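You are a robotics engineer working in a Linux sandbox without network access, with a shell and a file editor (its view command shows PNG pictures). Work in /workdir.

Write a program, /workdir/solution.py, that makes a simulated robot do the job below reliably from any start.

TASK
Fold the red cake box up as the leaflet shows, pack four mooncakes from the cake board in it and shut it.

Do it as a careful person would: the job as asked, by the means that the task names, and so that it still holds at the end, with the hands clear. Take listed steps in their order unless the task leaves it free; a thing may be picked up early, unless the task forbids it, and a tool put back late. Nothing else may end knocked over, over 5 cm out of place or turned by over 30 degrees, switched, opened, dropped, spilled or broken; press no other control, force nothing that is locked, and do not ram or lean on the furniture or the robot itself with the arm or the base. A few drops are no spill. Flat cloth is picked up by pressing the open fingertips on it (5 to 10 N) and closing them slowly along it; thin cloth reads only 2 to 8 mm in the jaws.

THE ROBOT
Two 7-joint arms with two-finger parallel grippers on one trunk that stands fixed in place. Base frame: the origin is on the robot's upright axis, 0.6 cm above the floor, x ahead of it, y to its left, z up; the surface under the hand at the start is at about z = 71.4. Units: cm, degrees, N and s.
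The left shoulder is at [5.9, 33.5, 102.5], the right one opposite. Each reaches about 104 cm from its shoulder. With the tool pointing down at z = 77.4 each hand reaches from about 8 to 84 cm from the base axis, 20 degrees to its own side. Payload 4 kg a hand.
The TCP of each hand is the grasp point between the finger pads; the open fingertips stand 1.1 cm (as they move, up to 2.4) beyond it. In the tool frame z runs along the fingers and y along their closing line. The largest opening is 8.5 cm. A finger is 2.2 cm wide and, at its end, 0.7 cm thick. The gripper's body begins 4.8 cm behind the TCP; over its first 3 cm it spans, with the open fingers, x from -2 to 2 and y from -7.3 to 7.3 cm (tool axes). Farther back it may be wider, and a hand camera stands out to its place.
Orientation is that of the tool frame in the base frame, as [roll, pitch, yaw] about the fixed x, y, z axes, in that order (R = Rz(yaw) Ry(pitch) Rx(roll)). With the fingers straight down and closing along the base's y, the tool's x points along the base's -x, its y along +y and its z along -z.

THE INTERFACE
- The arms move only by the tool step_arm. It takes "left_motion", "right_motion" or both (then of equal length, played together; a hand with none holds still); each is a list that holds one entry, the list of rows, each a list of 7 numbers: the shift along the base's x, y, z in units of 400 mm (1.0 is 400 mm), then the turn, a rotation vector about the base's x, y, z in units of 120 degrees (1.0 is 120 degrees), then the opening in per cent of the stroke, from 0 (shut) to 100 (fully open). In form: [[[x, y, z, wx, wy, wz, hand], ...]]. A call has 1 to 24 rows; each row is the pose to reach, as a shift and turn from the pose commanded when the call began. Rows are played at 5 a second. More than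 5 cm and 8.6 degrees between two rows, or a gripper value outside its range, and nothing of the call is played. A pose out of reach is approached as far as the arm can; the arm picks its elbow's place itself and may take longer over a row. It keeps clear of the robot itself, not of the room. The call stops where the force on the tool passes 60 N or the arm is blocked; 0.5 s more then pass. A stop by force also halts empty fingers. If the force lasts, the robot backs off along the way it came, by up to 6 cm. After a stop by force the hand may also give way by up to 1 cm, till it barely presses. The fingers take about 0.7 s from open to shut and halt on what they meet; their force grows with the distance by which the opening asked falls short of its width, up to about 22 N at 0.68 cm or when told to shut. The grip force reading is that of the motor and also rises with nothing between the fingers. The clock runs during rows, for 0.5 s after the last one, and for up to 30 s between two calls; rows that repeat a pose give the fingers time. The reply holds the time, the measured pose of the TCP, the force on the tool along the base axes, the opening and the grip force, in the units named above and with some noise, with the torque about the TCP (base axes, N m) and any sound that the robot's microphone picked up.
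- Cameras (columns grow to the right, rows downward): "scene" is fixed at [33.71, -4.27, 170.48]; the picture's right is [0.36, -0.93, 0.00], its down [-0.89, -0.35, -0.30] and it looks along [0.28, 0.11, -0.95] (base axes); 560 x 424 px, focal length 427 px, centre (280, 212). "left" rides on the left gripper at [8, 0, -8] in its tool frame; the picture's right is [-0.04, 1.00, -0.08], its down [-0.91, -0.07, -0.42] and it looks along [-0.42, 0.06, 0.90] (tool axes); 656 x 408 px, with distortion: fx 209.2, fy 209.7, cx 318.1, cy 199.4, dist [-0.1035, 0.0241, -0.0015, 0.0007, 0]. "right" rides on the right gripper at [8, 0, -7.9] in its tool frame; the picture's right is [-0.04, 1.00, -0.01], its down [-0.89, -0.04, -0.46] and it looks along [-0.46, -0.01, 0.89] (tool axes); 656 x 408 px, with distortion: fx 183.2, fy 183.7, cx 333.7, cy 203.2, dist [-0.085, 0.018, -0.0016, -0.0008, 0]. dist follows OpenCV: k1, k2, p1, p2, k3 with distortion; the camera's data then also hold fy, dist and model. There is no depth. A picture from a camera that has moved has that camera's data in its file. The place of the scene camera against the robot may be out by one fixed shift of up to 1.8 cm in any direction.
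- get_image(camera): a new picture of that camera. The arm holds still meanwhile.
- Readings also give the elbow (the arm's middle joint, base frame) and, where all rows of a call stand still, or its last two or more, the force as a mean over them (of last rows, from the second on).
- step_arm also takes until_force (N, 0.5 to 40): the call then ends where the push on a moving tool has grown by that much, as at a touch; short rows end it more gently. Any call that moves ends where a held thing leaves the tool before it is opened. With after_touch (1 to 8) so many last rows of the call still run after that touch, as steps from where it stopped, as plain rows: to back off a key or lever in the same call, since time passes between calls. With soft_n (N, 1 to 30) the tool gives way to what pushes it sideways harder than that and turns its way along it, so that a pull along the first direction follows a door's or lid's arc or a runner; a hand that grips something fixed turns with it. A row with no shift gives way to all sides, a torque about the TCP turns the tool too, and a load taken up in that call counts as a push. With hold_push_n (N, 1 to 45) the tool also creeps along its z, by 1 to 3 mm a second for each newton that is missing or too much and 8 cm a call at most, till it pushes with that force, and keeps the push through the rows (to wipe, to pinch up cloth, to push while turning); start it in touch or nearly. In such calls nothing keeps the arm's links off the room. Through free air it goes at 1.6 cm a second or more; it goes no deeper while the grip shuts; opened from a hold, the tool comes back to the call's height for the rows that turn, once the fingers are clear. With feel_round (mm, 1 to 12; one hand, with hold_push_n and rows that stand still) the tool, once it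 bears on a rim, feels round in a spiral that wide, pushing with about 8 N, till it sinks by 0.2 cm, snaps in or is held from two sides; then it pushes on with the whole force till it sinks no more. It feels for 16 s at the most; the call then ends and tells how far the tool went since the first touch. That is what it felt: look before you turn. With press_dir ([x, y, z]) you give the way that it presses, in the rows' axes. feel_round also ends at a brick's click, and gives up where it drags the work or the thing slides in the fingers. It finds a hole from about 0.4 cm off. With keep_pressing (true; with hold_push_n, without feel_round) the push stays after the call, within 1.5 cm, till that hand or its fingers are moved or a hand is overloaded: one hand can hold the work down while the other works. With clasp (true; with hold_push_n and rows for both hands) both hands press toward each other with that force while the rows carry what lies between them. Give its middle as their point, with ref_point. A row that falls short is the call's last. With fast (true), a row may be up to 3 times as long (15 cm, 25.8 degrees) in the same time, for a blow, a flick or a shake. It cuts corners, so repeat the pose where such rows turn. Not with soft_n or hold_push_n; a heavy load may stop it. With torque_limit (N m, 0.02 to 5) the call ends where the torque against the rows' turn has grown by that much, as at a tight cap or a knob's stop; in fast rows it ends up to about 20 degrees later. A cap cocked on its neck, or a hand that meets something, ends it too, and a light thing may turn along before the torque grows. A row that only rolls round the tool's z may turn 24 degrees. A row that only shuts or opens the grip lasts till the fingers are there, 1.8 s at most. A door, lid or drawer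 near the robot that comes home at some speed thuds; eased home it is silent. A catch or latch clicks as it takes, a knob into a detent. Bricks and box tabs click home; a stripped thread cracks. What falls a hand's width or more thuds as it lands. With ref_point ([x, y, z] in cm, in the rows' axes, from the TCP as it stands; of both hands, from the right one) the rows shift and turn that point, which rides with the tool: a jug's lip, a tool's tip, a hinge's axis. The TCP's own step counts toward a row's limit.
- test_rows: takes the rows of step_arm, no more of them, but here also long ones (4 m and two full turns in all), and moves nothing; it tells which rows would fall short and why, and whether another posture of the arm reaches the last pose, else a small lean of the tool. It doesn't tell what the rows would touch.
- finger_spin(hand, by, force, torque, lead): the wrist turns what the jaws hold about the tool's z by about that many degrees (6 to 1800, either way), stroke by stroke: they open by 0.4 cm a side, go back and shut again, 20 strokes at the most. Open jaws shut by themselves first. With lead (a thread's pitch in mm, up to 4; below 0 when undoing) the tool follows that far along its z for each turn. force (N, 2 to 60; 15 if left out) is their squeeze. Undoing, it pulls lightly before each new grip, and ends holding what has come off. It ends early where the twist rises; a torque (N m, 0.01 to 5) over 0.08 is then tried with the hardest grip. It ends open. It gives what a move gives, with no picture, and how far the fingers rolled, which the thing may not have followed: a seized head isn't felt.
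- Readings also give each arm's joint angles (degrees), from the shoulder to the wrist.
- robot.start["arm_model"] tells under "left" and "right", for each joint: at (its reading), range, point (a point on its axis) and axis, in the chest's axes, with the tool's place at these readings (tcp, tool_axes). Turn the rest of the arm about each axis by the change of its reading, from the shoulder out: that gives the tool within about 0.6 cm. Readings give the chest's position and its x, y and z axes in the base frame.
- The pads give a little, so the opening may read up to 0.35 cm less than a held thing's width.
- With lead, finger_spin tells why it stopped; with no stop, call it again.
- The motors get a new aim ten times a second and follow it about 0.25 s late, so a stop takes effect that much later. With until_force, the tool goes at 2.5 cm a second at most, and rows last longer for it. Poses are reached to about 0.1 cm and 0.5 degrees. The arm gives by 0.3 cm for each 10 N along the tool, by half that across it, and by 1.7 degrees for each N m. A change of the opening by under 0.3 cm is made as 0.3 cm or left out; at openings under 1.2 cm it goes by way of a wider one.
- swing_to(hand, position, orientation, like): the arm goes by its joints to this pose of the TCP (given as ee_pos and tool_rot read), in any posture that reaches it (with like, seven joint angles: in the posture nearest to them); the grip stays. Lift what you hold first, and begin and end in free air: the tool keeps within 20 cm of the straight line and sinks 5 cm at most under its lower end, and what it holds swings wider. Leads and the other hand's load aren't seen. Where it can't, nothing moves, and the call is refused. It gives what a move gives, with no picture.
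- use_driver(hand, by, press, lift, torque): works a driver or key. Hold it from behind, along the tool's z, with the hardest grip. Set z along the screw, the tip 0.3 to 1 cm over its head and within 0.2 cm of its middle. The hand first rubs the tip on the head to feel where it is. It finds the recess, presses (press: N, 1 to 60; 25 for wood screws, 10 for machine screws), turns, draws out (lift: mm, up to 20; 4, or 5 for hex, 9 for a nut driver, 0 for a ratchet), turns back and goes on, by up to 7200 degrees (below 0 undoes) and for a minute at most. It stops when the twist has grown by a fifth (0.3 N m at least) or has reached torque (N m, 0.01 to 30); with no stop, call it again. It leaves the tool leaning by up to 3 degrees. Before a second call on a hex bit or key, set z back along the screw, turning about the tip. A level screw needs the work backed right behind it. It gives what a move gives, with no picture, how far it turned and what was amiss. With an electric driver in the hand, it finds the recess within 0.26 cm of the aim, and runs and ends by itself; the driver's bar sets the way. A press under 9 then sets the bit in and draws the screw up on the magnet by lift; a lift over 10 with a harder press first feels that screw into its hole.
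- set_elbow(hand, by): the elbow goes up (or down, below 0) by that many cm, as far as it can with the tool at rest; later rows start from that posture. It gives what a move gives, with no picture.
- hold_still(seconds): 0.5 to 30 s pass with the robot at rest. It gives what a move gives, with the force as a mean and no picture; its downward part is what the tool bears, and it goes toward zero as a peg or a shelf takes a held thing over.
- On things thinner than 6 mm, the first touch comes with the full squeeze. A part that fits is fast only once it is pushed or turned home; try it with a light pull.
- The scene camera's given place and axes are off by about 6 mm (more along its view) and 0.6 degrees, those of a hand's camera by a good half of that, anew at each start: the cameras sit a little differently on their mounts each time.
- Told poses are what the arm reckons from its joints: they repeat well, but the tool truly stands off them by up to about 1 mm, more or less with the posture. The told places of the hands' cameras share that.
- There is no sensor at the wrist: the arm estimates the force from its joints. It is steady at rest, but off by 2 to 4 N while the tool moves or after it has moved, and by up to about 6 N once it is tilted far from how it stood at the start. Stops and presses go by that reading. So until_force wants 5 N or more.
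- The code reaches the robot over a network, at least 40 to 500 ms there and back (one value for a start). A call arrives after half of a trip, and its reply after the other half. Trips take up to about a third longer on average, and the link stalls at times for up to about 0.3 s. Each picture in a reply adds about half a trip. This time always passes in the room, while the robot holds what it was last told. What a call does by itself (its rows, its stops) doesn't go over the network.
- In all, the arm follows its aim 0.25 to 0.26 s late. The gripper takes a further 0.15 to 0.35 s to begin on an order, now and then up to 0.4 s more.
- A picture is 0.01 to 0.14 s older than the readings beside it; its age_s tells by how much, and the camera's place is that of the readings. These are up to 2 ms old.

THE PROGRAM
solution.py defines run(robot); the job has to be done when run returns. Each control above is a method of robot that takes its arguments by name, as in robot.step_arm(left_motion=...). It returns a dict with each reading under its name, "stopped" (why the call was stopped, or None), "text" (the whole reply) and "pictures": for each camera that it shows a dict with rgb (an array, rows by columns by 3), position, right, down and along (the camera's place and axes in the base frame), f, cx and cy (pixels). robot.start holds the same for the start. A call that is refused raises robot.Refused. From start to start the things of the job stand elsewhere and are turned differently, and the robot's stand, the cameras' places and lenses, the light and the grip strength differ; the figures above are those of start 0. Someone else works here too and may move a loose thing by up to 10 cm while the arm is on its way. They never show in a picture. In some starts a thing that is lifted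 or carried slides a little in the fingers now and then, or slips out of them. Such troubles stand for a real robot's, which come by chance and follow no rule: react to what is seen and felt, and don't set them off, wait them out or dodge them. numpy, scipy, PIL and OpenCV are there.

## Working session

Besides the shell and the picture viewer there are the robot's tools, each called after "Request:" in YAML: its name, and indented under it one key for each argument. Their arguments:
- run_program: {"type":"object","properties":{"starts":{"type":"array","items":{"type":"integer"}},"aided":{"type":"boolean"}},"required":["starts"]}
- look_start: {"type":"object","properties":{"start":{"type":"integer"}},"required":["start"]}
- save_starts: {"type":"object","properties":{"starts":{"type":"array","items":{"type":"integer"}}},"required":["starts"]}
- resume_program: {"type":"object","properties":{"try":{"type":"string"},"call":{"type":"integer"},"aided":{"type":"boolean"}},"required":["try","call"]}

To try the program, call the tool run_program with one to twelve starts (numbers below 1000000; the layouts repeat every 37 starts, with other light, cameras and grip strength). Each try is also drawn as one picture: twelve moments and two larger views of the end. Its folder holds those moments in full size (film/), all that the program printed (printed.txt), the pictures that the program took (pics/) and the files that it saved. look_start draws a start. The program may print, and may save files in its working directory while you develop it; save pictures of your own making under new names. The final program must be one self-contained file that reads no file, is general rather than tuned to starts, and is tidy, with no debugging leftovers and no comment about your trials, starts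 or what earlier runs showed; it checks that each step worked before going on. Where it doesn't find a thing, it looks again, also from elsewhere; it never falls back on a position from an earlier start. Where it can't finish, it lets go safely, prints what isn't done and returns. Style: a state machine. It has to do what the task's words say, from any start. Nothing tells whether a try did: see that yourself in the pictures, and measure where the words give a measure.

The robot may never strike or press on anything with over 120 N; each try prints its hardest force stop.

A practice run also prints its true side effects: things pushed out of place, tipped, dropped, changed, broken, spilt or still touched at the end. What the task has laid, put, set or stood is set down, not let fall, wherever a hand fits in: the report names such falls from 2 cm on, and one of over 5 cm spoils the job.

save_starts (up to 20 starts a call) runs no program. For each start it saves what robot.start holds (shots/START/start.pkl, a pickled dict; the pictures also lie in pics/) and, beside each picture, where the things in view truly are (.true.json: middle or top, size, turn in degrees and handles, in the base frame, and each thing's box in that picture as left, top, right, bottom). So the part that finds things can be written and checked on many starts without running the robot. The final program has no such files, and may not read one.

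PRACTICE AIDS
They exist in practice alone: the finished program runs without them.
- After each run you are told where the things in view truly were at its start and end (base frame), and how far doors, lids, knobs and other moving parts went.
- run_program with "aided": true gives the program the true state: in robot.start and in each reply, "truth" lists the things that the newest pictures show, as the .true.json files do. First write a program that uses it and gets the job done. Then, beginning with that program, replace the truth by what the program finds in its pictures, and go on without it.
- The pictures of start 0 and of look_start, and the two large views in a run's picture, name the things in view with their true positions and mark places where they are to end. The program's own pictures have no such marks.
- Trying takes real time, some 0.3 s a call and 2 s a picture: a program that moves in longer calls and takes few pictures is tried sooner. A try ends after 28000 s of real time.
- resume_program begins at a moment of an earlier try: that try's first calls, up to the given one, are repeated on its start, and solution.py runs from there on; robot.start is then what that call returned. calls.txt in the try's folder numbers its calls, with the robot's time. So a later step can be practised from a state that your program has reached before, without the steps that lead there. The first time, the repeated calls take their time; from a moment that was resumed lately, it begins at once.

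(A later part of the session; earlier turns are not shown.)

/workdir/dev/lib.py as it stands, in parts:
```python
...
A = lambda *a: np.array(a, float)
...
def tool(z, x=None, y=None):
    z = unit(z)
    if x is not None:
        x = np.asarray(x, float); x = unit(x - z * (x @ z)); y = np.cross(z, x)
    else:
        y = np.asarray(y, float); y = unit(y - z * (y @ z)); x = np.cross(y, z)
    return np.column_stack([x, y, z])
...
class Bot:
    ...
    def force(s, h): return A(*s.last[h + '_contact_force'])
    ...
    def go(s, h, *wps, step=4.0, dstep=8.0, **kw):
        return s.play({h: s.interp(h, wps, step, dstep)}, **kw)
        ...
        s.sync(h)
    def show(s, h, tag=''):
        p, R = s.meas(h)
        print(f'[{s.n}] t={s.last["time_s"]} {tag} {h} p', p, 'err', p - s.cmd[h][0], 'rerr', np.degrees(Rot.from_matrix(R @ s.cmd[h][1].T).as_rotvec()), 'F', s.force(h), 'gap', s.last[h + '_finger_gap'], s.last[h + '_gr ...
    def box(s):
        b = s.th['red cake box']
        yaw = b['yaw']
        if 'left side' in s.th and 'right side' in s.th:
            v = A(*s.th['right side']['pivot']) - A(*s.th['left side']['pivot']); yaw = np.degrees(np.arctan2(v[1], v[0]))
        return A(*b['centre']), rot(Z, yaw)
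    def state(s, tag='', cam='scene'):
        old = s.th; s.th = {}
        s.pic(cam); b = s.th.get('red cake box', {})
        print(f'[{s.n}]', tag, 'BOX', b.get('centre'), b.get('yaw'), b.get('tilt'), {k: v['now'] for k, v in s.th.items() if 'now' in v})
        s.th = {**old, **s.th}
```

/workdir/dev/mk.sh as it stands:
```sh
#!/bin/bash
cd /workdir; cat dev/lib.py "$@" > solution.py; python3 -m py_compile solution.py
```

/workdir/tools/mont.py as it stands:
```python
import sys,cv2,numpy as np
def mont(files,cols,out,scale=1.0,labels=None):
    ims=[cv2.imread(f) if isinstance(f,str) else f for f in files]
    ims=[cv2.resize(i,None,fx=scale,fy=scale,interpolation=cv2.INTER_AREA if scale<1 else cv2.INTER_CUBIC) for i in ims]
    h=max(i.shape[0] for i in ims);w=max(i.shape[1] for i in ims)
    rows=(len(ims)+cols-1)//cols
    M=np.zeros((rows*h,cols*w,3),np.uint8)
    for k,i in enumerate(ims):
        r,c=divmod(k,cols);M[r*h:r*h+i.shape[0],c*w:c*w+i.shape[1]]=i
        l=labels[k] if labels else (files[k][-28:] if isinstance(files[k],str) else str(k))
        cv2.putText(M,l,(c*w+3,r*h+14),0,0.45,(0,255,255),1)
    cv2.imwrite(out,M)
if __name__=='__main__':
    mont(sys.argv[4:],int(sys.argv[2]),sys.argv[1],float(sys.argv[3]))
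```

View /workdir/v/a.png

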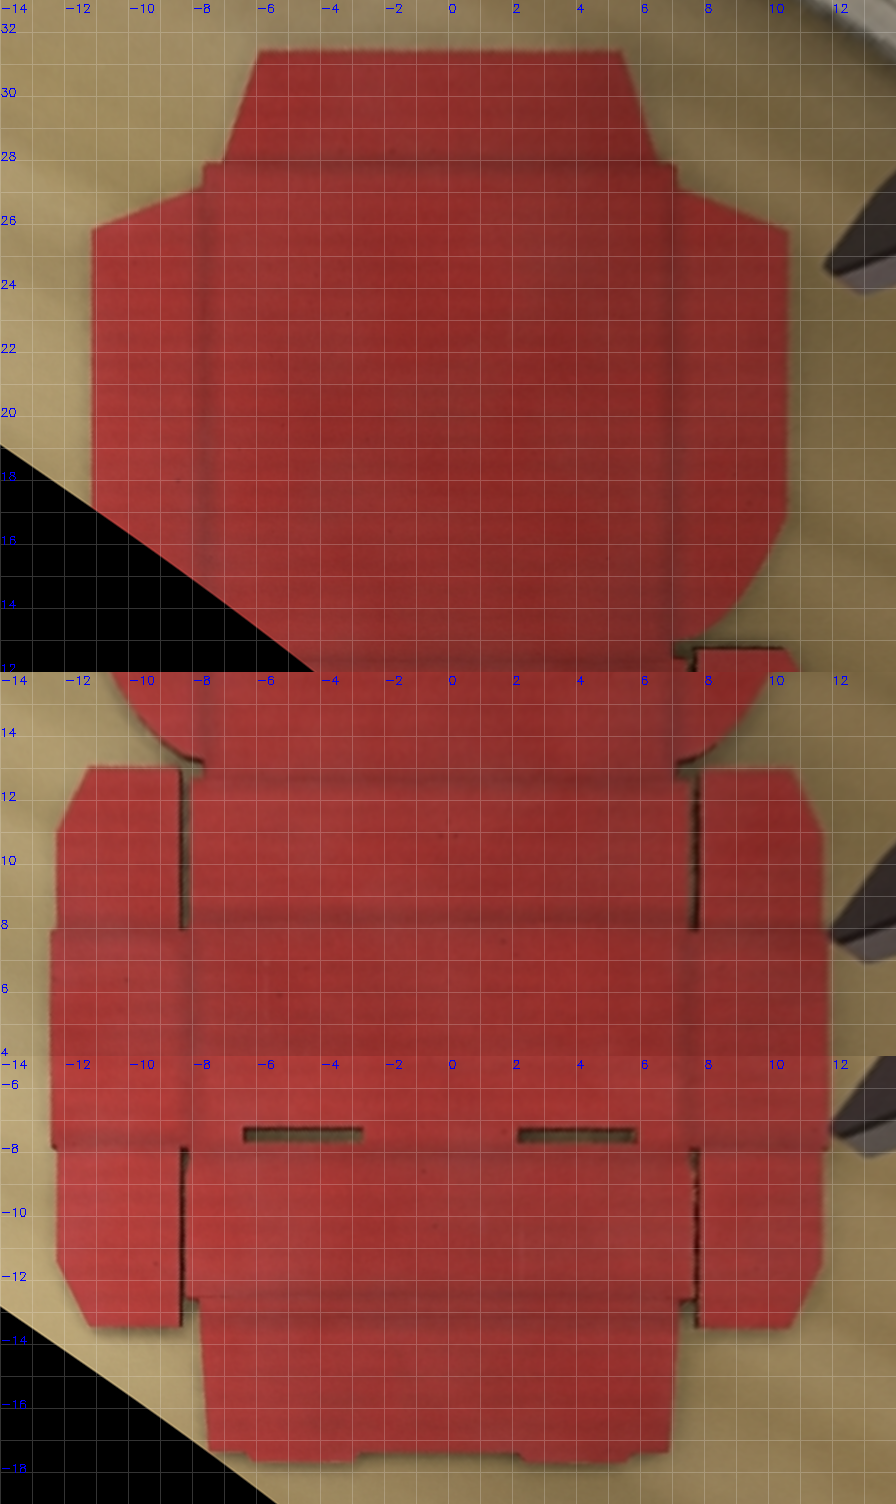

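View /workdir/v/b.png

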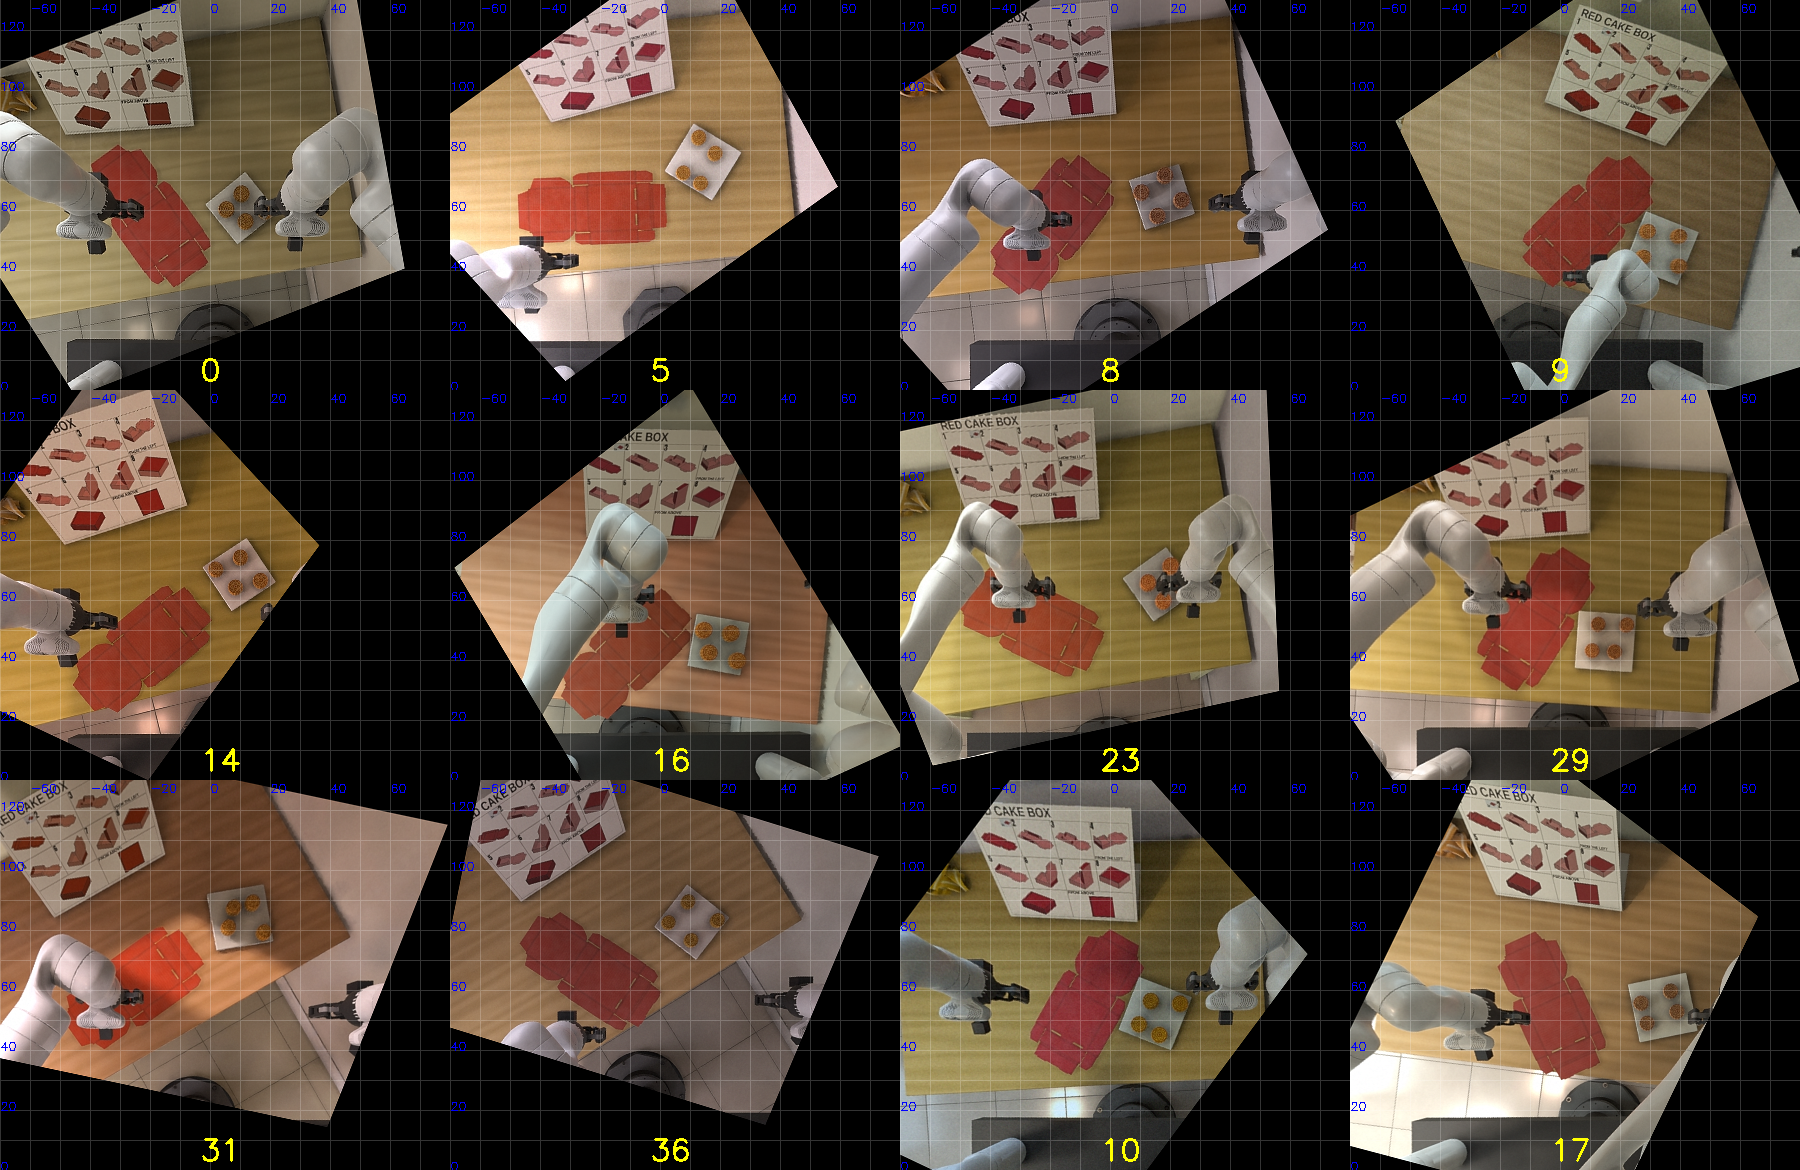

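```bash
cd /workdir && cat >> dev/lib.py <<'E'
def ext(g):
    return 1.1 + np.sqrt(5.749 ** 2 - (g / 2 - 0.55) ** 2) - 4.4
def pct(g): return float(np.clip(g / 8.5 * 100, 0, 100))
E
cat > dev/e2.py <<'E'
def run(robot):
    b = Bot(robot)
    c, RB = b.box()
    zt = b.th['red cake box']['foot_top_z'][0]
    print(b.th['red cake box'])
    o = A(c[0], c[1], zt)
    W = lambda x, y, z: o + RB @ A(x, y, z)
    ex, ey = RB[:, 0], RB[:, 1]
    Rd = tool(-Z, x=-ey)
    # opening calibration
    for g in (80, 60, 40, 20, 10, 0):
        b.go('left', (None, None, g), (None, None, g)); b.show('left', g)
    # touch the table
    b.go('left', (W(-15, 0, 2.42 + 1.0), Rd, 0)); b.show('left')
    for z in (0.4, 0.2, 0.1, 0.0, -0.1, -0.2, -0.3, -0.4):
        b.go('left', (W(-15, 0, 2.42 + z),), (None,), (None,)); b.show('left', z)
    b.go('left', (W(-15, 0, 2.42 + 1.0),), (W(-3, 0, 2.42 + 1.0),))
    for z in (0.5, 0.4, 0.3, 0.2, 0.1, 0.0, -0.1):
        b.go('left', (W(-3, 0, 2.42 + z),), (None,), (None,)); b.show('left', z)
    b.go('left', (W(-3, 0, 2.42 + 1.5),))
    b.go('left', (W(-3, 0, 2.42 - 1),), step=0.2, until_force=5); b.show('left', 'uf'); print(b.last['text'])
    b.go('left', (W(-3, 0, 2.42 + 1.5),))
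    b.state(cam='left')
E
dev/mk.sh dev/e2.py
```

```text
(no output)
```

Request:
run_program:
  starts: [33]
  aided: true

```text
start 33: the program ran to its end; ended at 36 s after 27 calls; force stops 0; side effects: the hand isn't clear of cake box; picture: runs/004_start33/film.png
truly, at the start (base frame, cm): red cake box middle [48.4, 5.7, 71.7], turned -88.0 degrees; mooncake middle [49.7, -16.3, 74.1], turned 116.0 degrees; red cake box inside top [48.5, 5.7, 71.8], turned -88.0 degrees; mooncake middle [58.5, -15.6, 74.1], turned -158.0 degrees; mooncake middle [49.7, -29.2, 74.1], turned 38.0 degrees; mooncake middle [56.2, -25.2, 74.1], turned -35.0 degrees; red cake box left side middle [48.1, 15.5, 71.7], turned to 0.0 degrees (shut 90.0, open 0.0); red cake box left front ear middle [37.6, 15.2, 71.7], turned to -0.0 degrees (shut 90.0, open 0.0); red cake box front wall middle [38.0, 5.4, 71.7], turned to -0.0 degrees (shut 90.0, open 0.0); cake board middle [53.7, -22.5, 72.1], turned 101.0 degrees; red cake box wall top middle [35.6, 5.3, 71.7], turned to -0.0 degrees (shut 90.0, open 0.0); red cake box inner wall middle [33.1, 5.3, 71.7], turned to 0.0 degrees (shut 90.0, open 0.0); red cake box left back ear middle [58.4, 15.7, 71.7], turned to 0.0 degrees (shut 90.0, open 0.0); red cake box back wall middle [58.7, 6.0, 71.7], turned to -0.0 degrees (shut 90.0, open 0.0); red cake box right side middle [48.6, -4.1, 71.7], turned to 0.0 degrees (shut 90.0, open 0.0); red cake box right front ear middle [38.1, -4.4, 71.7], turned to -0.0 degrees (shut 90.0, open 0.0)
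truly, at the end (base frame, cm): red cake box middle [48.4, 5.7, 71.7], turned -88.0 degrees; mooncake middle [49.7, -16.3, 74.1], turned 116.0 degrees; red cake box inside top [48.6, 5.7, 71.8], turned -88.0 degrees; mooncake middle [58.5, -15.6, 74.1], turned -158.0 degrees; mooncake middle [49.7, -29.2, 74.1], turned 38.0 degrees; mooncake middle [56.2, -25.2, 74.1], turned -35.0 degrees; red cake box left side middle [48.1, 15.5, 71.7], turned to 0.0 degrees (shut 90.0, open 0.0); red cake box back wall middle [58.7, 5.9, 71.7], turned to -0.0 degrees (shut 90.0, open 0.0); red cake box front wall middle [38.1, 5.4, 71.7], turned to 0.0 degrees (shut 90.0, open 0.0); red cake box left back ear middle [58.4, 15.7, 71.7], turned to 0.0 degrees (shut 90.0, open 0.0); red cake box left front ear middle [37.6, 15.2, 71.7], turned to 0.0 degrees (shut 90.0, open 0.0); red cake box right side middle [48.7, -4.1, 71.7], turned to 0.0 degrees (shut 90.0, open 0.0); red cake box wall top middle [35.6, 5.3, 71.7], turned to -0.0 degrees (shut 90.0, open 0.0); red cake box inner wall middle [33.1, 5.2, 71.7], turned to -0.0 degrees (shut 90.0, open 0.0); red cake box right back ear middle [58.9, -3.8, 71.7], turned to 0.0 degrees (shut 90.0, open 0.0); red cake box right front ear middle [38.1, -4.4, 71.7], turned to 0.0 degrees (shut 90.0, open 0.0)
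truly, parts that move: red cake box left side turns from 90 (shut) to 0 (open) degrees: 0 at the start, 0 to 0 on the way, 0 at the end; red cake box left front ear turns from 90 (shut) to 0 (open) degrees: -0 at the start, -0 to -0 on the way, 0 at the end; red cake box front wall turns from 90 (shut) to 0 (open) degrees: -0 at the start, -0 to -0 on the way, 0 at the end; red cake box wall top turns from 90 (shut) to 0 (open) degrees: -0 at the start, -0 to -0 on the way, -0 at the end; red cake box inner wall turns from 90 (shut) to 0 (open) degrees: 0 at the start, 0 to 0 on the way, -0 at the end; red cake box left back ear turns from 90 (shut) to 0 (open) degrees: 0 at the start, 0 to 0 on the way, 0 at the end; red cake box back wall turns from 90 (shut) to 0 (open) degrees: -0 at the start, -0 to -0 on the way, -0 at the end; red cake box right side turns from 90 (shut) to 0 (open) degrees: 0 at the start, 0 to 0 on the way, 0 at the end
0.02  0.02  0.04] rerr [-0.1  0.1  0. ] F [-4.2 -0.5  1.9] gap 0.0 75.4 q [ 15  50 -23  97  28  38 126]
[18] t=25.4 0.4 left p [48.34  8.7  74.33] err [0.02 0.   0.01] rerr [-0.1  0.1  0. ] F [-4.  -1.   2.6] gap 0.0 75.9 q [ 16  50 -23  97  28  38 125]
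[19] t=26.6 0.3 left p [48.35  8.71 74.22] err [0.03 0.01 0.  ] rerr [-0.1  0.1  0. ] F [-4.   0.2  1.6] gap 0.0 75.8 q [ 16  50 -23  97  28  38 125]
[20] t=27.9 0.2 left p [48.38  8.69 74.2 ] err [ 0.06 -0.01  0.08] rerr [-0.2   0.09  0.  ] F [-3.8  0.3  2.9] gap 0.0 85.4 q [ 16  50 -22  97  28  38 125]
[21] t=29.2 0.1 left p [48.38  8.69 74.19] err [ 0.06 -0.01  0.17] rerr [-0.1  0.1  0. ] F [-4.6  0.7  5.6] gap 0.0 85.7 q [ 16  50 -22  97  28  38 125]
[22] t=30.5 0.0 left p [48.38  8.69 74.19] err [ 0.06 -0.01  0.27] rerr [-0.1  0.1  0. ] F [-5.1  1.1  7.8] gap 0.0 86.1 q [ 16  50 -22  97  28  38 125]
[23] t=31.7 -0.1 left p [48.38  8.69 74.18] err [ 0.06 -0.01  0.36] rerr [-0.1  0.1  0. ] F [-5.6  1.7  9.8] gap 0.0 85.9 q [ 16  50 -22  97  28  38 125]
  call 25 stopped: stopped in row 9 (left hand): the force on the tool changed by as much as was asked; the commanded pose now lies on the row's line, as far along as the tool got
[25] t=35.2 uf left p [48.33  8.66 74.2 ] err [0. 0. 0.] rerr [0. 0. 0.] F [-1.4 -2.4  2.3] gap 0.0 85.6 q [ 15  50 -23  97  28  38 125]
time_s: 35.2
left_ee_pos: [48.33, 8.66, 74.2]
left_tool_rot: [-179.9, -0.1, -178.5]
left_contact_force: [-1.4, -2.4, 2.3]
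left_ft_torque: [0.36, -0.13, -0.03]
left_finger_gap: 0.0
left_grip_force: 85.6
left_joint angles: [15.4, 50.2, -22.8, 97.3, 28.3, 38.4, 125.1]
left_elbow: [37.2, 25.0, 129.59]
right_ee_pos: [47.2, -27.02, 105.75]
right_tool_rot: [-180.0, 0.1, -180.0]
right_contact_force: [-0.1, 0.6, -0.2]
right_ft_torque: [-0.07, 0.01, 0.04]
right_finger_gap: 8.53
right_grip_force: 0.0
right_joint angles: [-37.3, 33.3, -77.4, 85.4, 32.5, 87.0, 140.3]
right_elbow: [23.31, -47.5, 138.0]
left joints allow a turn about the tool's z of: [80.0, -360.0]
chest position: [-0.0, 0.01, 102.49]
chest axes: [[1.0, 0.0, 0.0], [0.0, 1.0, 0.0], [0.0, 0.0, 1.0]]
stopped in row 9 (left hand): the force on the tool changed by as much as was asked; the commanded pose now lies on the row's line, as far along as the tool got
[27]  BOX [48.4, 5.7, 71.7] -88.0 0 {'left side': 0.0, 'back wall': -0.0, 'front wall': 0.0, 'left back ear': 0.0, 'left front ear': 0.0, 'right side': 0.0, 'wall top': -0.0, 'inner wall': -0.0, 'right back ear': 0.0, 'right front ear': 0.0}
```

```bash
cd /workdir && head -18 runs/004_start33/printed.txt | cut -c1-150
```

```text
{'name': 'red cake box', 'centre': [48.4, 5.7, 71.7], 'size': [15.3, 16.3, 0.3], 'yaw': -88.0, 'tilt': 0, 'foot_top_z': [71.5, 71.8]}
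[1] t=1.2 80 left p [ 44.29  12.12 104.93] err [ 0.02 -0.03  0.  ] rerr [0. 0. 0.] F [ 0.1 -0.4  0.2] gap 6.84 0.1 q [  4  22 -36  83  13  79 140]
[2] t=2.7 60 left p [ 44.29  12.12 104.93] err [ 0.02 -0.03  0.  ] rerr [0. 0. 0.] F [-0.1 -0.5  0.4] gap 5.11 0.0 q [  4  22 -36  83  13  79 140]
[3] t=4.2 40 left p [ 44.29  12.12 104.93] err [ 0.02 -0.03  0.  ] rerr [0. 0. 0.] F [ 0.  -0.5  0.3] gap 3.46 0.6 q [  4  22 -36  83  13  79 140]
[4] t=5.8 20 left p [ 44.29  12.12 104.93] err [ 0.02 -0.03  0.  ] rerr [0. 0. 0.] F [ 0.1 -0.3  0.2] gap 1.76 0.1 q [  4  22 -36  83  13  79 140]
[5] t=7.3 10 left p [ 44.29  12.12 104.93] err [ 0.02 -0.03  0.  ] rerr [0. 0. 0.] F [-0.1 -0.3  0.3] gap 0.86 0.1 q [  4  22 -36  83  13  79 140]
[6] t=8.7 0 left p [ 44.29  12.12 104.93] err [ 0.02 -0.03  0.  ] rerr [0. 0. 0.] F [ 0.2 -0.4  0.2] gap 0.0 77.0 q [  4  22 -36  83  13  79 140]
[7] t=11.2  left p [47.97 20.68 74.87] err [-0.04 -0.01 -0.05] rerr [-0.21  0.19  0.  ] F [-2.4 -0.5  2. ] gap 0.0 76.5 q [  1  46 -22 108  29  33 136
[8] t=12.4 0.4 left p [48.05 20.67 74.32] err [ 0.04 -0.02  0.  ] rerr [-0.1  0.1  0. ] F [-1.8  0.2  0.9] gap 0.0 76.2 q [  2  46 -22 108  30  32 136
[9] t=13.7 0.2 left p [48.02 20.69 74.11] err [ 0.01 -0.   -0.01] rerr [-0.1  0.1  0. ] F [-2.1 -0.7  0.8] gap 0.0 76.4 q [  2  46 -22 108  30  32 135
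[10] t=15.0 0.1 left p [48.03 20.69 74.  ] err [ 0.02 -0.   -0.02] rerr [-0.1  0.1  0. ] F [-2.8  0.4  1.4] gap 0.0 76.7 q [  2  46 -21 108  30  32 13
[11] t=16.2 0.0 left p [48.02 20.68 73.91] err [ 0.01 -0.01 -0.01] rerr [-0.1  0.1  0. ] F [-2.2  0.8  1.4] gap 0.0 76.1 q [  2  47 -21 108  30  31 13
[12] t=17.5 -0.1 left p [48.03 20.68 73.9 ] err [ 0.02 -0.01  0.08] rerr [-0.1  0.1  0. ] F [-2.4  1.2  3.8] gap 0.0 76.4 q [  2  47 -21 108  30  31 1
[13] t=18.8 -0.2 left p [48.03 20.68 73.9 ] err [ 0.02 -0.01  0.18] rerr [-0.1 -0.   0. ] F [-3.1  1.4  6. ] gap 0.0 76.6 q [  2  47 -21 108  30  31 1
[14] t=20.1 -0.3 left p [48.03 20.68 73.9 ] err [ 0.02 -0.01  0.28] rerr [-0.1 -0.   0. ] F [-3.7  1.5  8.3] gap 0.0 75.8 q [  2  47 -21 108  30  31 1
[15] t=21.4 -0.4 left p [48.03 20.68 73.9 ] err [ 0.02 -0.01  0.38] rerr [-0.1 -0.   0. ] F [-4.2  1.9 10.3] gap 0.0 76.3 q [  2  47 -21 108  30  31 1
[17] t=24.1 0.5 left p [48.3   8.72 74.46] err [-0.02  0.02  0.04] rerr [-0.1  0.1  0. ] F [-4.2 -0.5  1.9] gap 0.0 75.4 q [ 15  50 -23  97  28  38 12
[18] t=25.4 0.4 left p [48.34  8.7  74.33] err [0.02 0.   0.01] rerr [-0.1  0.1  0. ] F [-4.  -1.   2.6] gap 0.0 75.9 q [ 16  50 -23  97  28  38 125]
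```

```bash
cd /workdir && cat > dev/e3.py <<'E'
def run(robot):
    b = Bot(robot)
    c, RB = b.box()
    zt = 71.48
    o = A(c[0], c[1], zt)
    W = lambda x, y, z: o + RB @ A(x, y, z)
    ex, ey = RB[:, 0], RB[:, 1]
    Rd = tool(-Z, x=-ey)
    b.go('left', (W(-14, 0, 12), Rd, 0))
    Rr = tool(-Z, x=ex)
    b.go('right', (W(6, 0, 15), Rr, 70), (W(6, 0, 3),)); b.show('right')
    b.go('right', (W(6, 0, ext(5.95) + 0.3 - 0.7),), step=0.5); b.show('right'); print(b.last['right_elbow'])
    def P(u, z): return W(-7.65 - u - 0.7, 0, z + 2.42)
    b.go('left', (P(5, 1),)); b.go('left', (P(5, 0.03),), step=0.5)
    for u in (4.5, 4.4, 4.3, 4.2):
        b.go('left', (P(u, 0.03),), (None,), (None,)); b.show('left', u)
    r = 4.2
    for a0, a1 in ((0, 10), (10, 20), (20, 35), (35, 50)):
        b.go('left', *[(P(r * np.cos(t), 0.03 + r * np.sin(t)),) for t in np.radians(np.linspace(a0, a1, 4)[1:])], (None,), (None,))
        b.show('left', a1); b.state(cam='left')
    for u in (2, 1, 0.15, 2, 0.15, -1, 2):
        b.go('left', (P(u, 3.0),), (None,), (None,), step=0.7)
        b.show('left', u); b.state(cam='left')
    b.last = robot.hold_still(seconds=10); b.n += 1; b.state(cam='left')
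    b.last = robot.hold_still(seconds=20); b.n += 1; b.state(cam='left')
E
dev/mk.sh dev/e3.py
```

```text
(no output)
```

Request:
run_program:
  starts: [33]
  aided: true

```text
start 33: the program ran to its end; ended at 67 s after 35 calls; force stops 0; side effects: none; picture: runs/005_start33/film.png
truly, at the start (base frame, cm): red cake box middle [48.4, 5.7, 71.7], turned -88.0 degrees; mooncake middle [49.7, -16.3, 74.1], turned 116.0 degrees; red cake box inside top [48.5, 5.7, 71.8], turned -88.0 degrees; mooncake middle [58.5, -15.6, 74.1], turned -158.0 degrees; mooncake middle [49.7, -29.2, 74.1], turned 38.0 degrees; mooncake middle [56.2, -25.2, 74.1], turned -35.0 degrees; red cake box left side middle [48.1, 15.5, 71.7], turned to 0.0 degrees (shut 90.0, open 0.0); red cake box left front ear middle [37.6, 15.2, 71.7], turned to -0.0 degrees (shut 90.0, open 0.0); red cake box front wall middle [38.0, 5.4, 71.7], turned to -0.0 degrees (shut 90.0, open 0.0); cake board middle [53.7, -22.5, 72.1], turned 101.0 degrees; red cake box wall top middle [35.6, 5.3, 71.7], turned to -0.0 degrees (shut 90.0, open 0.0); red cake box inner wall middle [33.1, 5.3, 71.7], turned to 0.0 degrees (shut 90.0, open 0.0); red cake box left back ear middle [58.4, 15.7, 71.7], turned to 0.0 degrees (shut 90.0, open 0.0); red cake box back wall middle [58.7, 6.0, 71.7], turned to -0.0 degrees (shut 90.0, open 0.0); red cake box right side middle [48.6, -4.1, 71.7], turned to 0.0 degrees (shut 90.0, open 0.0); red cake box right front ear middle [38.1, -4.4, 71.7], turned to -0.0 degrees (shut 90.0, open 0.0)
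truly, at the end (base frame, cm): red cake box middle [48.4, 5.7, 71.7], turned -88.0 degrees; mooncake middle [49.7, -16.3, 74.1], turned 116.0 degrees; red cake box inside top [48.5, 5.7, 71.8], turned -88.0 degrees; mooncake middle [58.5, -15.6, 74.1], turned -158.0 degrees; mooncake middle [49.7, -29.2, 74.1], turned 38.0 degrees; red cake box left side middle [48.1, 15.5, 71.7], turned to 0.0 degrees (shut 90.0, open 0.0); red cake box left back ear middle [58.4, 15.7, 71.7], turned to 0.0 degrees (shut 90.0, open 0.0); red cake box left front ear middle [37.6, 15.2, 71.7], turned to -0.0 degrees (shut 90.0, open 0.0); red cake box right side middle [48.6, -4.1, 71.7], turned to 0.0 degrees (shut 90.0, open 0.0); red cake box back wall middle [58.7, 6.0, 71.7], turned to -0.0 degrees (shut 90.0, open 0.0); red cake box front wall middle [38.0, 5.4, 71.7], turned to -0.0 degrees (shut 90.0, open 0.0); red cake box wall top middle [35.6, 5.3, 71.7], turned to -0.0 degrees (shut 90.0, open 0.0); red cake box right front ear middle [38.1, -4.4, 71.7], turned to -0.0 degrees (shut 90.0, open 0.0); red cake box right back ear middle [58.9, -3.8, 71.7], turned to 0.0 degrees (shut 90.0, open 0.0); red cake box inner wall middle [33.1, 5.3, 71.7], turned to 0.0 degrees (shut 90.0, open 0.0); red cake box left lid wing middle [68.5, 15.1, 71.7], turned to 0.0 degrees (shut 90.0, open 0.0)
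truly, parts that move: red cake box left side turns from 90 (shut) to 0 (open) degrees: 0 at the start, 0 to 0 on the way, 0 at the end; red cake box left front ear turns from 90 (shut) to 0 (open) degrees: -0 at the start, -0 to -0 on the way, -0 at the end; red cake box front wall turns from 90 (shut) to 0 (open) degrees: -0 at the start, -0 to -0 on the way, -0 at the end; red cake box wall top turns from 90 (shut) to 0 (open) degrees: -0 at the start, -0 to -0 on the way, -0 at the end; red cake box inner wall turns from 90 (shut) to 0 (open) degrees: 0 at the start, 0 to 0 on the way, 0 at the end; red cake box left back ear turns from 90 (shut) to 0 (open) degrees: 0 at the start, 0 to 0 on the way, 0 at the end; red cake box back wall turns from 90 (shut) to 0 (open) degrees: -0 at the start, -0 to -0 on the way, -0 at the end; red cake box right side turns from 90 (shut) to 0 (open) degrees: 0 at the start, 0 to 0 on the way, 0 at the end
ear': 0.0, 'inner wall': 0.0}
[22] t=26.9 0.15 left p [48.17 14.17 76.91] err [-0.01 -0.03  0.01] rerr [ 0.  -0.1 -0.2] F [-2.  -1.6  0.4] gap 0.0 71.8 q [  8  45 -24 102  28  38 130]
[23]  BOX [48.4, 5.7, 71.7] -88.0 0 {'left side': 0.0, 'left back ear': 0.0, 'left front ear': -0.0, 'back wall': -0.0, 'front wall': -0.0, 'right side': 0.0, 'wall top': -0.0, 'right front ear': -0.0, 'right back ear': 0.0, 'inner wall': 0.0}
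[24] t=28.9 2 left p [48.09 16.01 76.91] err [-0.04 -0.04  0.01] rerr [ 0.  -0.1 -0.2] F [-0.6 -1.3  0.7] gap 0.0 71.9 q [  6  44 -24 104  28  37 132]
[25]  BOX [48.4, 5.7, 71.7] -88.0 0 {'left side': 0.0, 'left back ear': 0.0, 'left front ear': -0.0, 'right side': 0.0, 'back wall': -0.0, 'front wall': -0.0, 'wall top': -0.0, 'right front ear': -0.0, 'right back ear': 0.0, 'inner wall': 0.0}
[26] t=30.9 0.15 left p [48.14 14.2  76.9 ] err [-0.04  0.    0.  ] rerr [ 0.  -0.1 -0.2] F [-0.5  0.5  0.4] gap 0.0 72.0 q [  8  45 -24 102  28  38 130]
[27]  BOX [48.4, 5.7, 71.7] -88.0 0 {'left side': 0.0, 'left back ear': 0.0, 'left front ear': -0.0, 'back wall': -0.0, 'front wall': -0.0, 'right side': 0.0, 'wall top': -0.0, 'right front ear': -0.0, 'right back ear': 0.0, 'inner wall': 0.0}
[28] t=32.7 -1 left p [48.23 13.   76.86] err [ 0.02 -0.05 -0.04] rerr [ 0.  -0.1 -0.2] F [-2.1 -0.7  2.6] gap 0.0 72.0 q [ 10  46 -24 101  28  39 129]
[29]  BOX [48.4, 5.7, 71.7] -88.0 0 {'left side': 0.0, 'left back ear': 0.0, 'left front ear': -0.0, 'back wall': -0.0, 'front wall': -0.0, 'right side': 0.0, 'wall top': -0.0, 'inner wall': 0.0, 'right front ear': -0.0, 'right back ear': 0.0}
[30] t=35.0 2 left p [48.08 16.06 76.94] err [-0.05  0.01  0.04] rerr [ 0.  -0.1 -0.2] F [-0.1 -3.5 -0.1] gap 0.0 72.0 q [  6  44 -24 104  28  37 132]
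[31]  BOX [48.4, 5.7, 71.7] -88.0 0 {'left side': 0.0, 'left back ear': 0.0, 'left front ear': -0.0, 'right side': 0.0, 'back wall': -0.0, 'front wall': -0.0, 'wall top': -0.0, 'right front ear': -0.0, 'right back ear': 0.0, 'inner wall': 0.0}
[33]  BOX [48.4, 5.7, 71.7] -88.0 0 {'left side': 0.0, 'left back ear': 0.0, 'left front ear': -0.0, 'right side': 0.0, 'back wall': -0.0, 'front wall': -0.0, 'wall top': -0.0, 'right front ear': -0.0, 'right back ear': 0.0, 'inner wall': 0.0}
[35]  BOX [48.4, 5.7, 71.7] -88.0 0 {'left side': 0.0, 'left back ear': 0.0, 'left front ear': -0.0, 'right side': 0.0, 'back wall': -0.0, 'front wall': -0.0, 'wall top': -0.0, 'right front ear': -0.0, 'right back ear': 0.0, 'inner wall': 0.0}
```

```bash
cd /workdir && head -14 runs/005_start33/printed.txt | cut -c1-150; python3 tools/mont.py v/a.png 2 1.3 $(ls runs/005_start33/pics/*left.png | sed -n '2,3p')
```

```text
[2] t=5.6  right p [48.37 -2.39 87.93] err [-0.19 -2.09 13.45] rerr [ 0.  0. -7.] F [0.1 0.6 0.5] gap 5.9 0.1 q [   6   89 -118   83   92  117  175]
[3] t=6.8  right p [48.43 -2.37 86.5 ] err [-0.13 -2.07 13.51] rerr [-0.  -0.1 -7. ] F [-1.1  1.8  0. ] gap 5.9 0.0 q [   4   87 -112   84   89  112  
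[47.99, -31.3, 105.12]
[6] t=10.4 4.5 left p [48.07 18.49 73.93] err [ 0.01 -0.06  0.  ] rerr [ 0.  -0.1 -0.2] F [-2.8 -0.4  2.3] gap 0.0 72.0 q [  5  47 -21 106  30  32 133
[7] t=11.7 4.4 left p [48.08 18.39 73.92] err [ 0.01 -0.06 -0.01] rerr [ 0.  -0.1 -0.2] F [-3.  -1.1  2. ] gap 0.0 71.8 q [  5  47 -22 106  30  32 133
[8] t=13.0 4.3 left p [48.1  18.29 73.93] err [ 0.03 -0.06  0.  ] rerr [ 0.  -0.1 -0.2] F [-2.6 -1.2  1.5] gap 0.0 72.4 q [  5  47 -22 106  30  32 133
[9] t=14.2 4.2 left p [48.12 18.2  73.94] err [ 0.05 -0.05  0.01] rerr [ 0.  -0.1 -0.2] F [-2.9 -0.8  0.4] gap 0.0 72.3 q [  5  47 -22 106  30  32 133
[10] t=15.9 10 left p [48.09 18.21 74.65] err [ 0.02  0.03 -0.01] rerr [ 0.  -0.1 -0.2] F [-3.  -0.8  1.6] gap 0.0 71.9 q [  4  46 -22 106  30  33 133
[11]  BOX [48.4, 5.7, 71.7] -88.0 0 {'left side': 0.0, 'left back ear': 0.0, 'left front ear': -0.0, 'right side': 0.0, 'back wall': -0.0, 'front wall
[12] t=17.9 20 left p [48.1  17.98 75.4 ] err [ 0.02 -0.01  0.03] rerr [ 0.  -0.1 -0.2] F [-0.1 -0.1  0. ] gap 0.0 72.3 q [  4  46 -23 106  29  34 133
[13]  BOX [48.4, 5.7, 71.7] -88.0 0 {'left side': 0.0, 'left back ear': 0.0, 'left front ear': -0.0, 'right side': 0.0, 'back wall': -0.0, 'front wall
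[14] t=19.8 35 left p [48.06 17.45 76.32] err [-0.03 -0.04 -0.02] rerr [ 0.  -0.1 -0.2] F [-2.2 -0.7  2.2] gap 0.0 71.6 q [  5  45 -24 105  29  36 133
[15]  BOX [48.4, 5.7, 71.7] -88.0 0 {'left side': 0.0, 'left back ear': 0.0, 'left front ear': -0.0, 'right side': 0.0, 'back wall': -0.0, 'front wall
[16] t=21.7 50 left p [48.08 16.73 77.18] err [-0.03 -0.02  0.03] rerr [ 0.  -0.1 -0.2] F [-2.5 -1.4  0.9] gap 0.0 72.1 q [  5  44 -24 105  28  37 133
```

View /workdir/v/a.png

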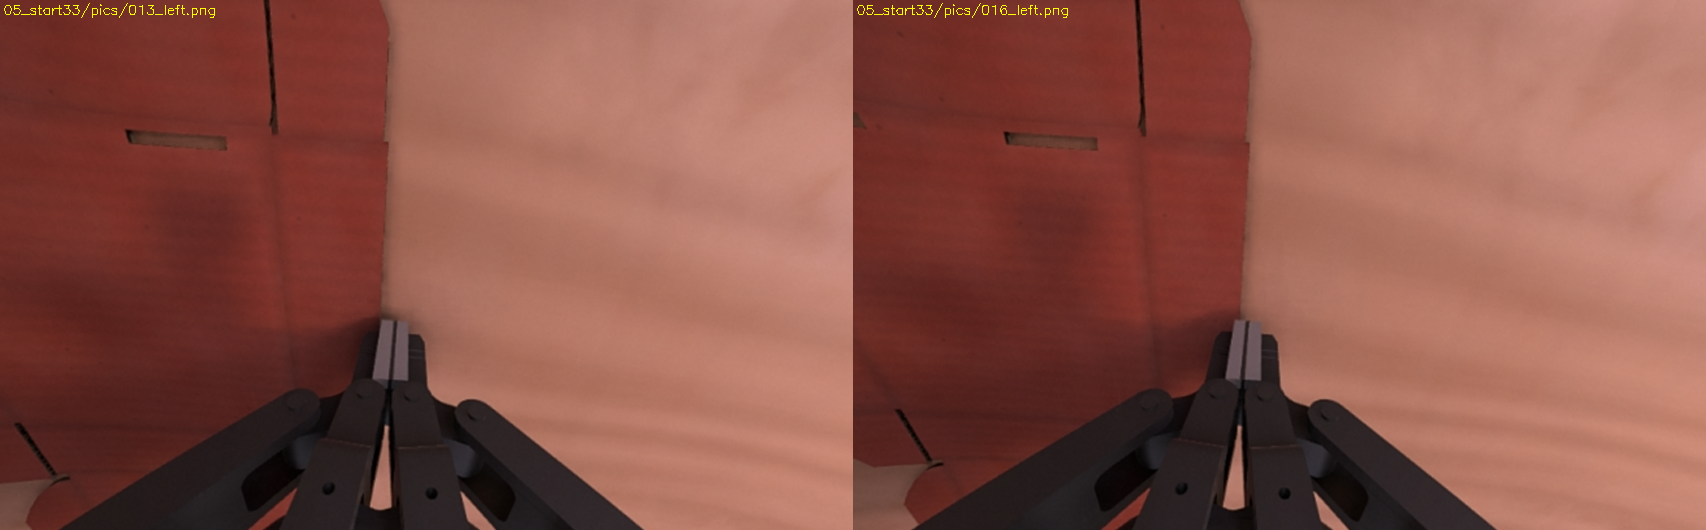

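```bash
cd /workdir && python3 - <<'E'
import re
s=open('dev/lib.py').read()
s=s.replace("""{k: v['now'] for k, v in s.th.items() if 'now' in v})""","""' '.join(f"{''.join(w[0] for w in k.split()).upper()}={v['now']:.0f}" for k, v in sorted(s.th.items()) if 'now' in v and abs(v['now']) > 0.4))""")
s=s.replace("""print(f'[{s.n}] t={s.last["time_s"]} {tag} {h} p', p, 'err', p - s.cmd[h][0], 'rerr', np.degrees(Rot.from_matrix(R @ s.cmd[h][1].T).as_rotvec()), 'F', s.force(h), 'gap', s.last[h + '_finger_gap'], s.last[h + '_grip_force'], 'q', np.round(s.last[h + '_joint angles']).astype(int))""",
"""print(f'[{s.n}] {tag} {h[0]} err', p - s.cmd[h][0], 'r %.1f' % np.degrees(Rot.from_matrix(R @ s.cmd[h][1].T).magnitude()), 'F', s.force(h), 'gap', s.last[h + '_finger_gap'], s.last[h + '_grip_force'], *(('p', p, 'q', np.round(s.last[h + '_joint angles']).astype(int), 'el', s.last[h + '_elbow']) if full else ()))""").replace("def show(s, h, tag=''):","def show(s, h, tag='', full=False):")
s+='''
def run(robot):
    try:
        main(robot)
    finally:
        print(' ' * 3000)
'''
open('dev/lib.py','w').write(s)
E
cat > dev/e3.py <<'E'
def main(robot):
    b = Bot(robot)
    c, RB = b.box()
    zt = 71.48
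    o = A(c[0], c[1], zt)
    W = lambda x, y, z: o + RB @ A(x, y, z)
    ex, ey = RB[:, 0], RB[:, 1]
    Rd = tool(-Z, x=-ey)
    b.go('left', (W(-14, 0, 12), Rd, 0))
    b.go('right', (W(7, 0, 15), Rd, 0), (W(7, 0, 3.2),)); b.show('right', full=1)
    b.go('right', (W(7, 0, 2.42 + 0.3 - 0.7),), step=0.5); b.show('right', full=1)
    def P(u, z): return W(-7.65 - u - 0.7, 0, z + 2.42)
    b.go('left', (P(5, 1),)); b.go('left', (P(5, 0.03),), step=0.5)
    for u in (4.2, 4.1, 4.0, 3.9):
        b.go('left', (P(u, 0.03),), (None,), (None,)); b.show('left', u)
    b.state(cam='left')
    r = 3.9
    for a0, a1 in ((0, 10), (10, 20), (20, 35), (35, 50)):
        b.go('left', *[(P(r * np.cos(t), 0.03 + r * np.sin(t)),) for t in np.radians(np.linspace(a0, a1, 4)[1:])], (None,), (None,))
        b.show('left', a1); b.state(cam='left')
    for u in (2, 1, 0.15, 2, 0.15, -1, 2):
        b.go('left', (P(u, 3.0),), (None,), (None,), step=0.7)
        b.show('left', u); b.state(cam='left')
    b.last = robot.hold_still(seconds=10); b.n += 1; b.state(cam='left')
    b.last = robot.hold_still(seconds=20); b.n += 1; b.state(cam='left')
E
dev/mk.sh dev/e3.py
```

```text
(no output)
```

Request:
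run_program:
  starts: [33]
  aided: true

```text
start 33: the program ran to its end; ended at 67 s after 36 calls; force stops 0; side effects: cake box is still touched; picture: runs/006_start33/film.png
truly, at the start (base frame, cm): red cake box middle [48.4, 5.7, 71.7], turned -88.0 degrees; mooncake middle [49.7, -16.3, 74.1], turned 116.0 degrees; red cake box inside top [48.5, 5.7, 71.8], turned -88.0 degrees; mooncake middle [58.5, -15.6, 74.1], turned -158.0 degrees; mooncake middle [49.7, -29.2, 74.1], turned 38.0 degrees; mooncake middle [56.2, -25.2, 74.1], turned -35.0 degrees; red cake box left side middle [48.1, 15.5, 71.7], turned to 0.0 degrees (shut 90.0, open 0.0); red cake box left front ear middle [37.6, 15.2, 71.7], turned to -0.0 degrees (shut 90.0, open 0.0); red cake box front wall middle [38.0, 5.4, 71.7], turned to -0.0 degrees (shut 90.0, open 0.0); cake board middle [53.7, -22.5, 72.1], turned 101.0 degrees; red cake box wall top middle [35.6, 5.3, 71.7], turned to -0.0 degrees (shut 90.0, open 0.0); red cake box inner wall middle [33.1, 5.3, 71.7], turned to 0.0 degrees (shut 90.0, open 0.0); red cake box left back ear middle [58.4, 15.7, 71.7], turned to 0.0 degrees (shut 90.0, open 0.0); red cake box back wall middle [58.7, 6.0, 71.7], turned to -0.0 degrees (shut 90.0, open 0.0); red cake box right side middle [48.6, -4.1, 71.7], turned to 0.0 degrees (shut 90.0, open 0.0); red cake box right front ear middle [38.1, -4.4, 71.7], turned to -0.0 degrees (shut 90.0, open 0.0)
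truly, at the end (base frame, cm): red cake box middle [48.5, 5.4, 71.7], turned -88.0 degrees; mooncake middle [49.7, -16.3, 74.1], turned 116.0 degrees; red cake box inside top [48.7, 5.4, 71.8], turned -88.0 degrees; mooncake middle [58.5, -15.6, 74.1], turned -158.0 degrees; mooncake middle [56.2, -25.2, 74.1], turned -35.0 degrees; red cake box right side middle [48.8, -4.4, 71.7], turned to 1.3 degrees (shut 90.0, open 0.0); red cake box left side middle [48.2, 15.1, 72.3], turned to 17.2 degrees (shut 90.0, open 0.0); red cake box right back ear middle [59.1, -4.1, 71.7], turned to 0.3 degrees (shut 90.0, open 0.0); red cake box right front ear middle [38.3, -4.8, 71.7], turned to 0.1 degrees (shut 90.0, open 0.0); red cake box left back ear middle [58.4, 15.4, 72.3], turned to -0.0 degrees (shut 90.0, open 0.0); red cake box left front ear middle [37.7, 14.7, 72.3], turned to -0.0 degrees (shut 90.0, open 0.0); red cake box front wall middle [38.2, 5.0, 71.7], turned to 0.9 degrees (shut 90.0, open 0.0); red cake box back wall middle [58.8, 5.7, 71.7], turned to 0.0 degrees (shut 90.0, open 0.0); red cake box wall top middle [35.7, 4.9, 71.7], turned to -0.0 degrees (shut 90.0, open 0.0); red cake box inner wall middle [33.3, 4.8, 71.8], turned to -0.0 degrees (shut 90.0, open 0.0); red cake box right lid wing middle [69.2, -2.8, 71.7], turned to 0.3 degrees (shut 90.0, open 0.0)
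truly, parts that move: red cake box left side turns from 90 (shut) to 0 (open) degrees: 0 at the start, 0 to 17.2 on the way, 17.2 at the end; red cake box left front ear turns from 90 (shut) to 0 (open) degrees: -0 at the start, -0 to -0 on the way, -0 at the end; red cake box front wall turns from 90 (shut) to 0 (open) degrees: -0 at the start, -0 to 1.3 on the way, 0.9 at the end; red cake box wall top turns from 90 (shut) to 0 (open) degrees: -0 at the start, -0 to -0 on the way, -0 at the end; red cake box inner wall turns from 90 (shut) to 0 (open) degrees: 0 at the start, 0 to 0 on the way, -0 at the end; red cake box left back ear turns from 90 (shut) to 0 (open) degrees: 0 at the start, 0 to 0 on the way, -0 at the end; red cake box back wall turns from 90 (shut) to 0 (open) degrees: -0 at the start, -0 to 2.2 on the way, 0 at the end; red cake box right side turns from 90 (shut) to 0 (open) degrees: 0 at the start, 0 to 6.9 on the way, 1.3 at the end
```

```bash
cd /workdir && cat > tools/last.sh <<'E'
#!/bin/bash
d=$(ls -d /workdir/runs/* | sort | tail -${1:-1} | head -1); echo $d; grep -v '^ *$' $d/printed.txt | cut -c1-${W:-200}
E
chmod +x tools/last.sh; tools/last.sh
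```

```text
/workdir/runs/006_start33
[2]  r err [-0.02 -0.02 -0.01] r 0.2 F [-0.7  1.1  0.1] gap 0.0 70.8 p [48.56 -1.32 74.67] q [ 10  62 -50  87  54  57 105] el [42.7, -27.23, 122.3]
[3]  r err [ 0.04 -0.01  0.68] r 0.4 F [-2.6 -0.9 12.7] gap 0.0 86.4 p [48.62 -1.31 74.18] q [ 10  63 -50  87  55  56 105] el [42.7, -27.01, 122.11]
[6] 4.2 l err [-0.06 -0.04 -0.01] r 0.2 F [-1.7 -1.2  1.4] gap 0.0 71.9
[7] 4.1 l err [-0.04  0.01  0.  ] r 0.2 F [-1.7 -0.1  1.7] gap 0.0 71.8
[8] 4.0 l err [-0.05  0.09  0.02] r 0.2 F [-2.2  1.3  1.6] gap 0.0 72.2
[9] 3.9 l err [-0.04  0.17  0.02] r 0.2 F [-2.4  2.5  1.8] gap 0.0 72.2
[10]  BOX [48.4, 5.7, 71.7] -88.0 0 
[11] 10 l err [-0.02  0.18 -0.08] r 0.3 F [-2.1  2.5 -0.9] gap 0.0 72.0
[12]  BOX [48.4, 5.7, 71.8] -88.0 1 BW=0 LS=2 RS=1
[13] 20 l err [-0.04  0.3  -0.06] r 0.4 F [ 0.7  5.4 -1.1] gap 0.0 71.6
[14]  BOX [48.4, 5.7, 72.1] -88.0 3 BW=1 LS=3 RS=3
[15] 35 l err [-0.02  0.61 -0.12] r 0.7 F [-1.8  8.   0.8] gap 0.0 71.9
[16]  BOX [48.4, 5.6, 72.3] -88.0 5 BW=2 FW=1 LS=5 RS=5
[17] 50 l err [-0.01  0.83 -0.09] r 0.9 F [ 0.  10.3  2.5] gap 0.0 71.6
[18]  BOX [48.5, 5.3, 72.6] -88.0 7 BW=2 FW=1 LS=8 RS=7
[19] 2 l err [-0.04  1.01 -0.04] r 1.2 F [-2.5 12.6  1.8] gap 0.0 71.7
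[20]  BOX [48.5, 5.1, 72.5] -88.0 6 BW=2 FW=1 LS=11 RS=6
[21] 1 l err [-0.05 -0.07  0.03] r 0.2 F [-1.7 -1.7  1.7] gap 0.0 71.0
[22]  BOX [48.5, 5.3, 71.7] -88.0 0 FW=1 LS=17 RS=1
[23] 0.15 l err [-0.02 -0.08 -0.04] r 0.2 F [-2.2 -2.2  0.3] gap 0.0 71.6
[24]  BOX [48.5, 5.3, 71.7] -88.0 0 FW=1 LS=17 RS=1
[25] 2 l err [-0.03 -0.05  0.01] r 0.2 F [-1.5 -0.6  0.8] gap 0.0 72.1
[26]  BOX [48.5, 5.3, 71.7] -88.0 0 FW=1 LS=17 RS=1
[27] 0.15 l err [-0.01 -0.05  0.02] r 0.2 F [-1.5 -0.5  1.3] gap 0.0 71.4
[28]  BOX [48.5, 5.3, 71.7] -88.0 0 FW=1 LS=17 RS=1
[29] -1 l err [-0.03 -0.04 -0.03] r 0.2 F [-3.9  0.2  0.6] gap 0.0 71.2
[30]  BOX [48.5, 5.3, 71.7] -88.0 0 FW=1 LS=17 RS=1
[31] 2 l err [-0.02 -0.02  0.01] r 0.2 F [-0.9 -0.4  1.8] gap 0.0 71.5
[32]  BOX [48.5, 5.3, 71.7] -88.0 0 FW=1 LS=17 RS=1
[34]  BOX [48.5, 5.3, 71.7] -88.0 0 FW=1 LS=17 RS=1
[36]  BOX [48.5, 5.4, 71.7] -88.0 0 FW=1 LS=17 RS=1
```

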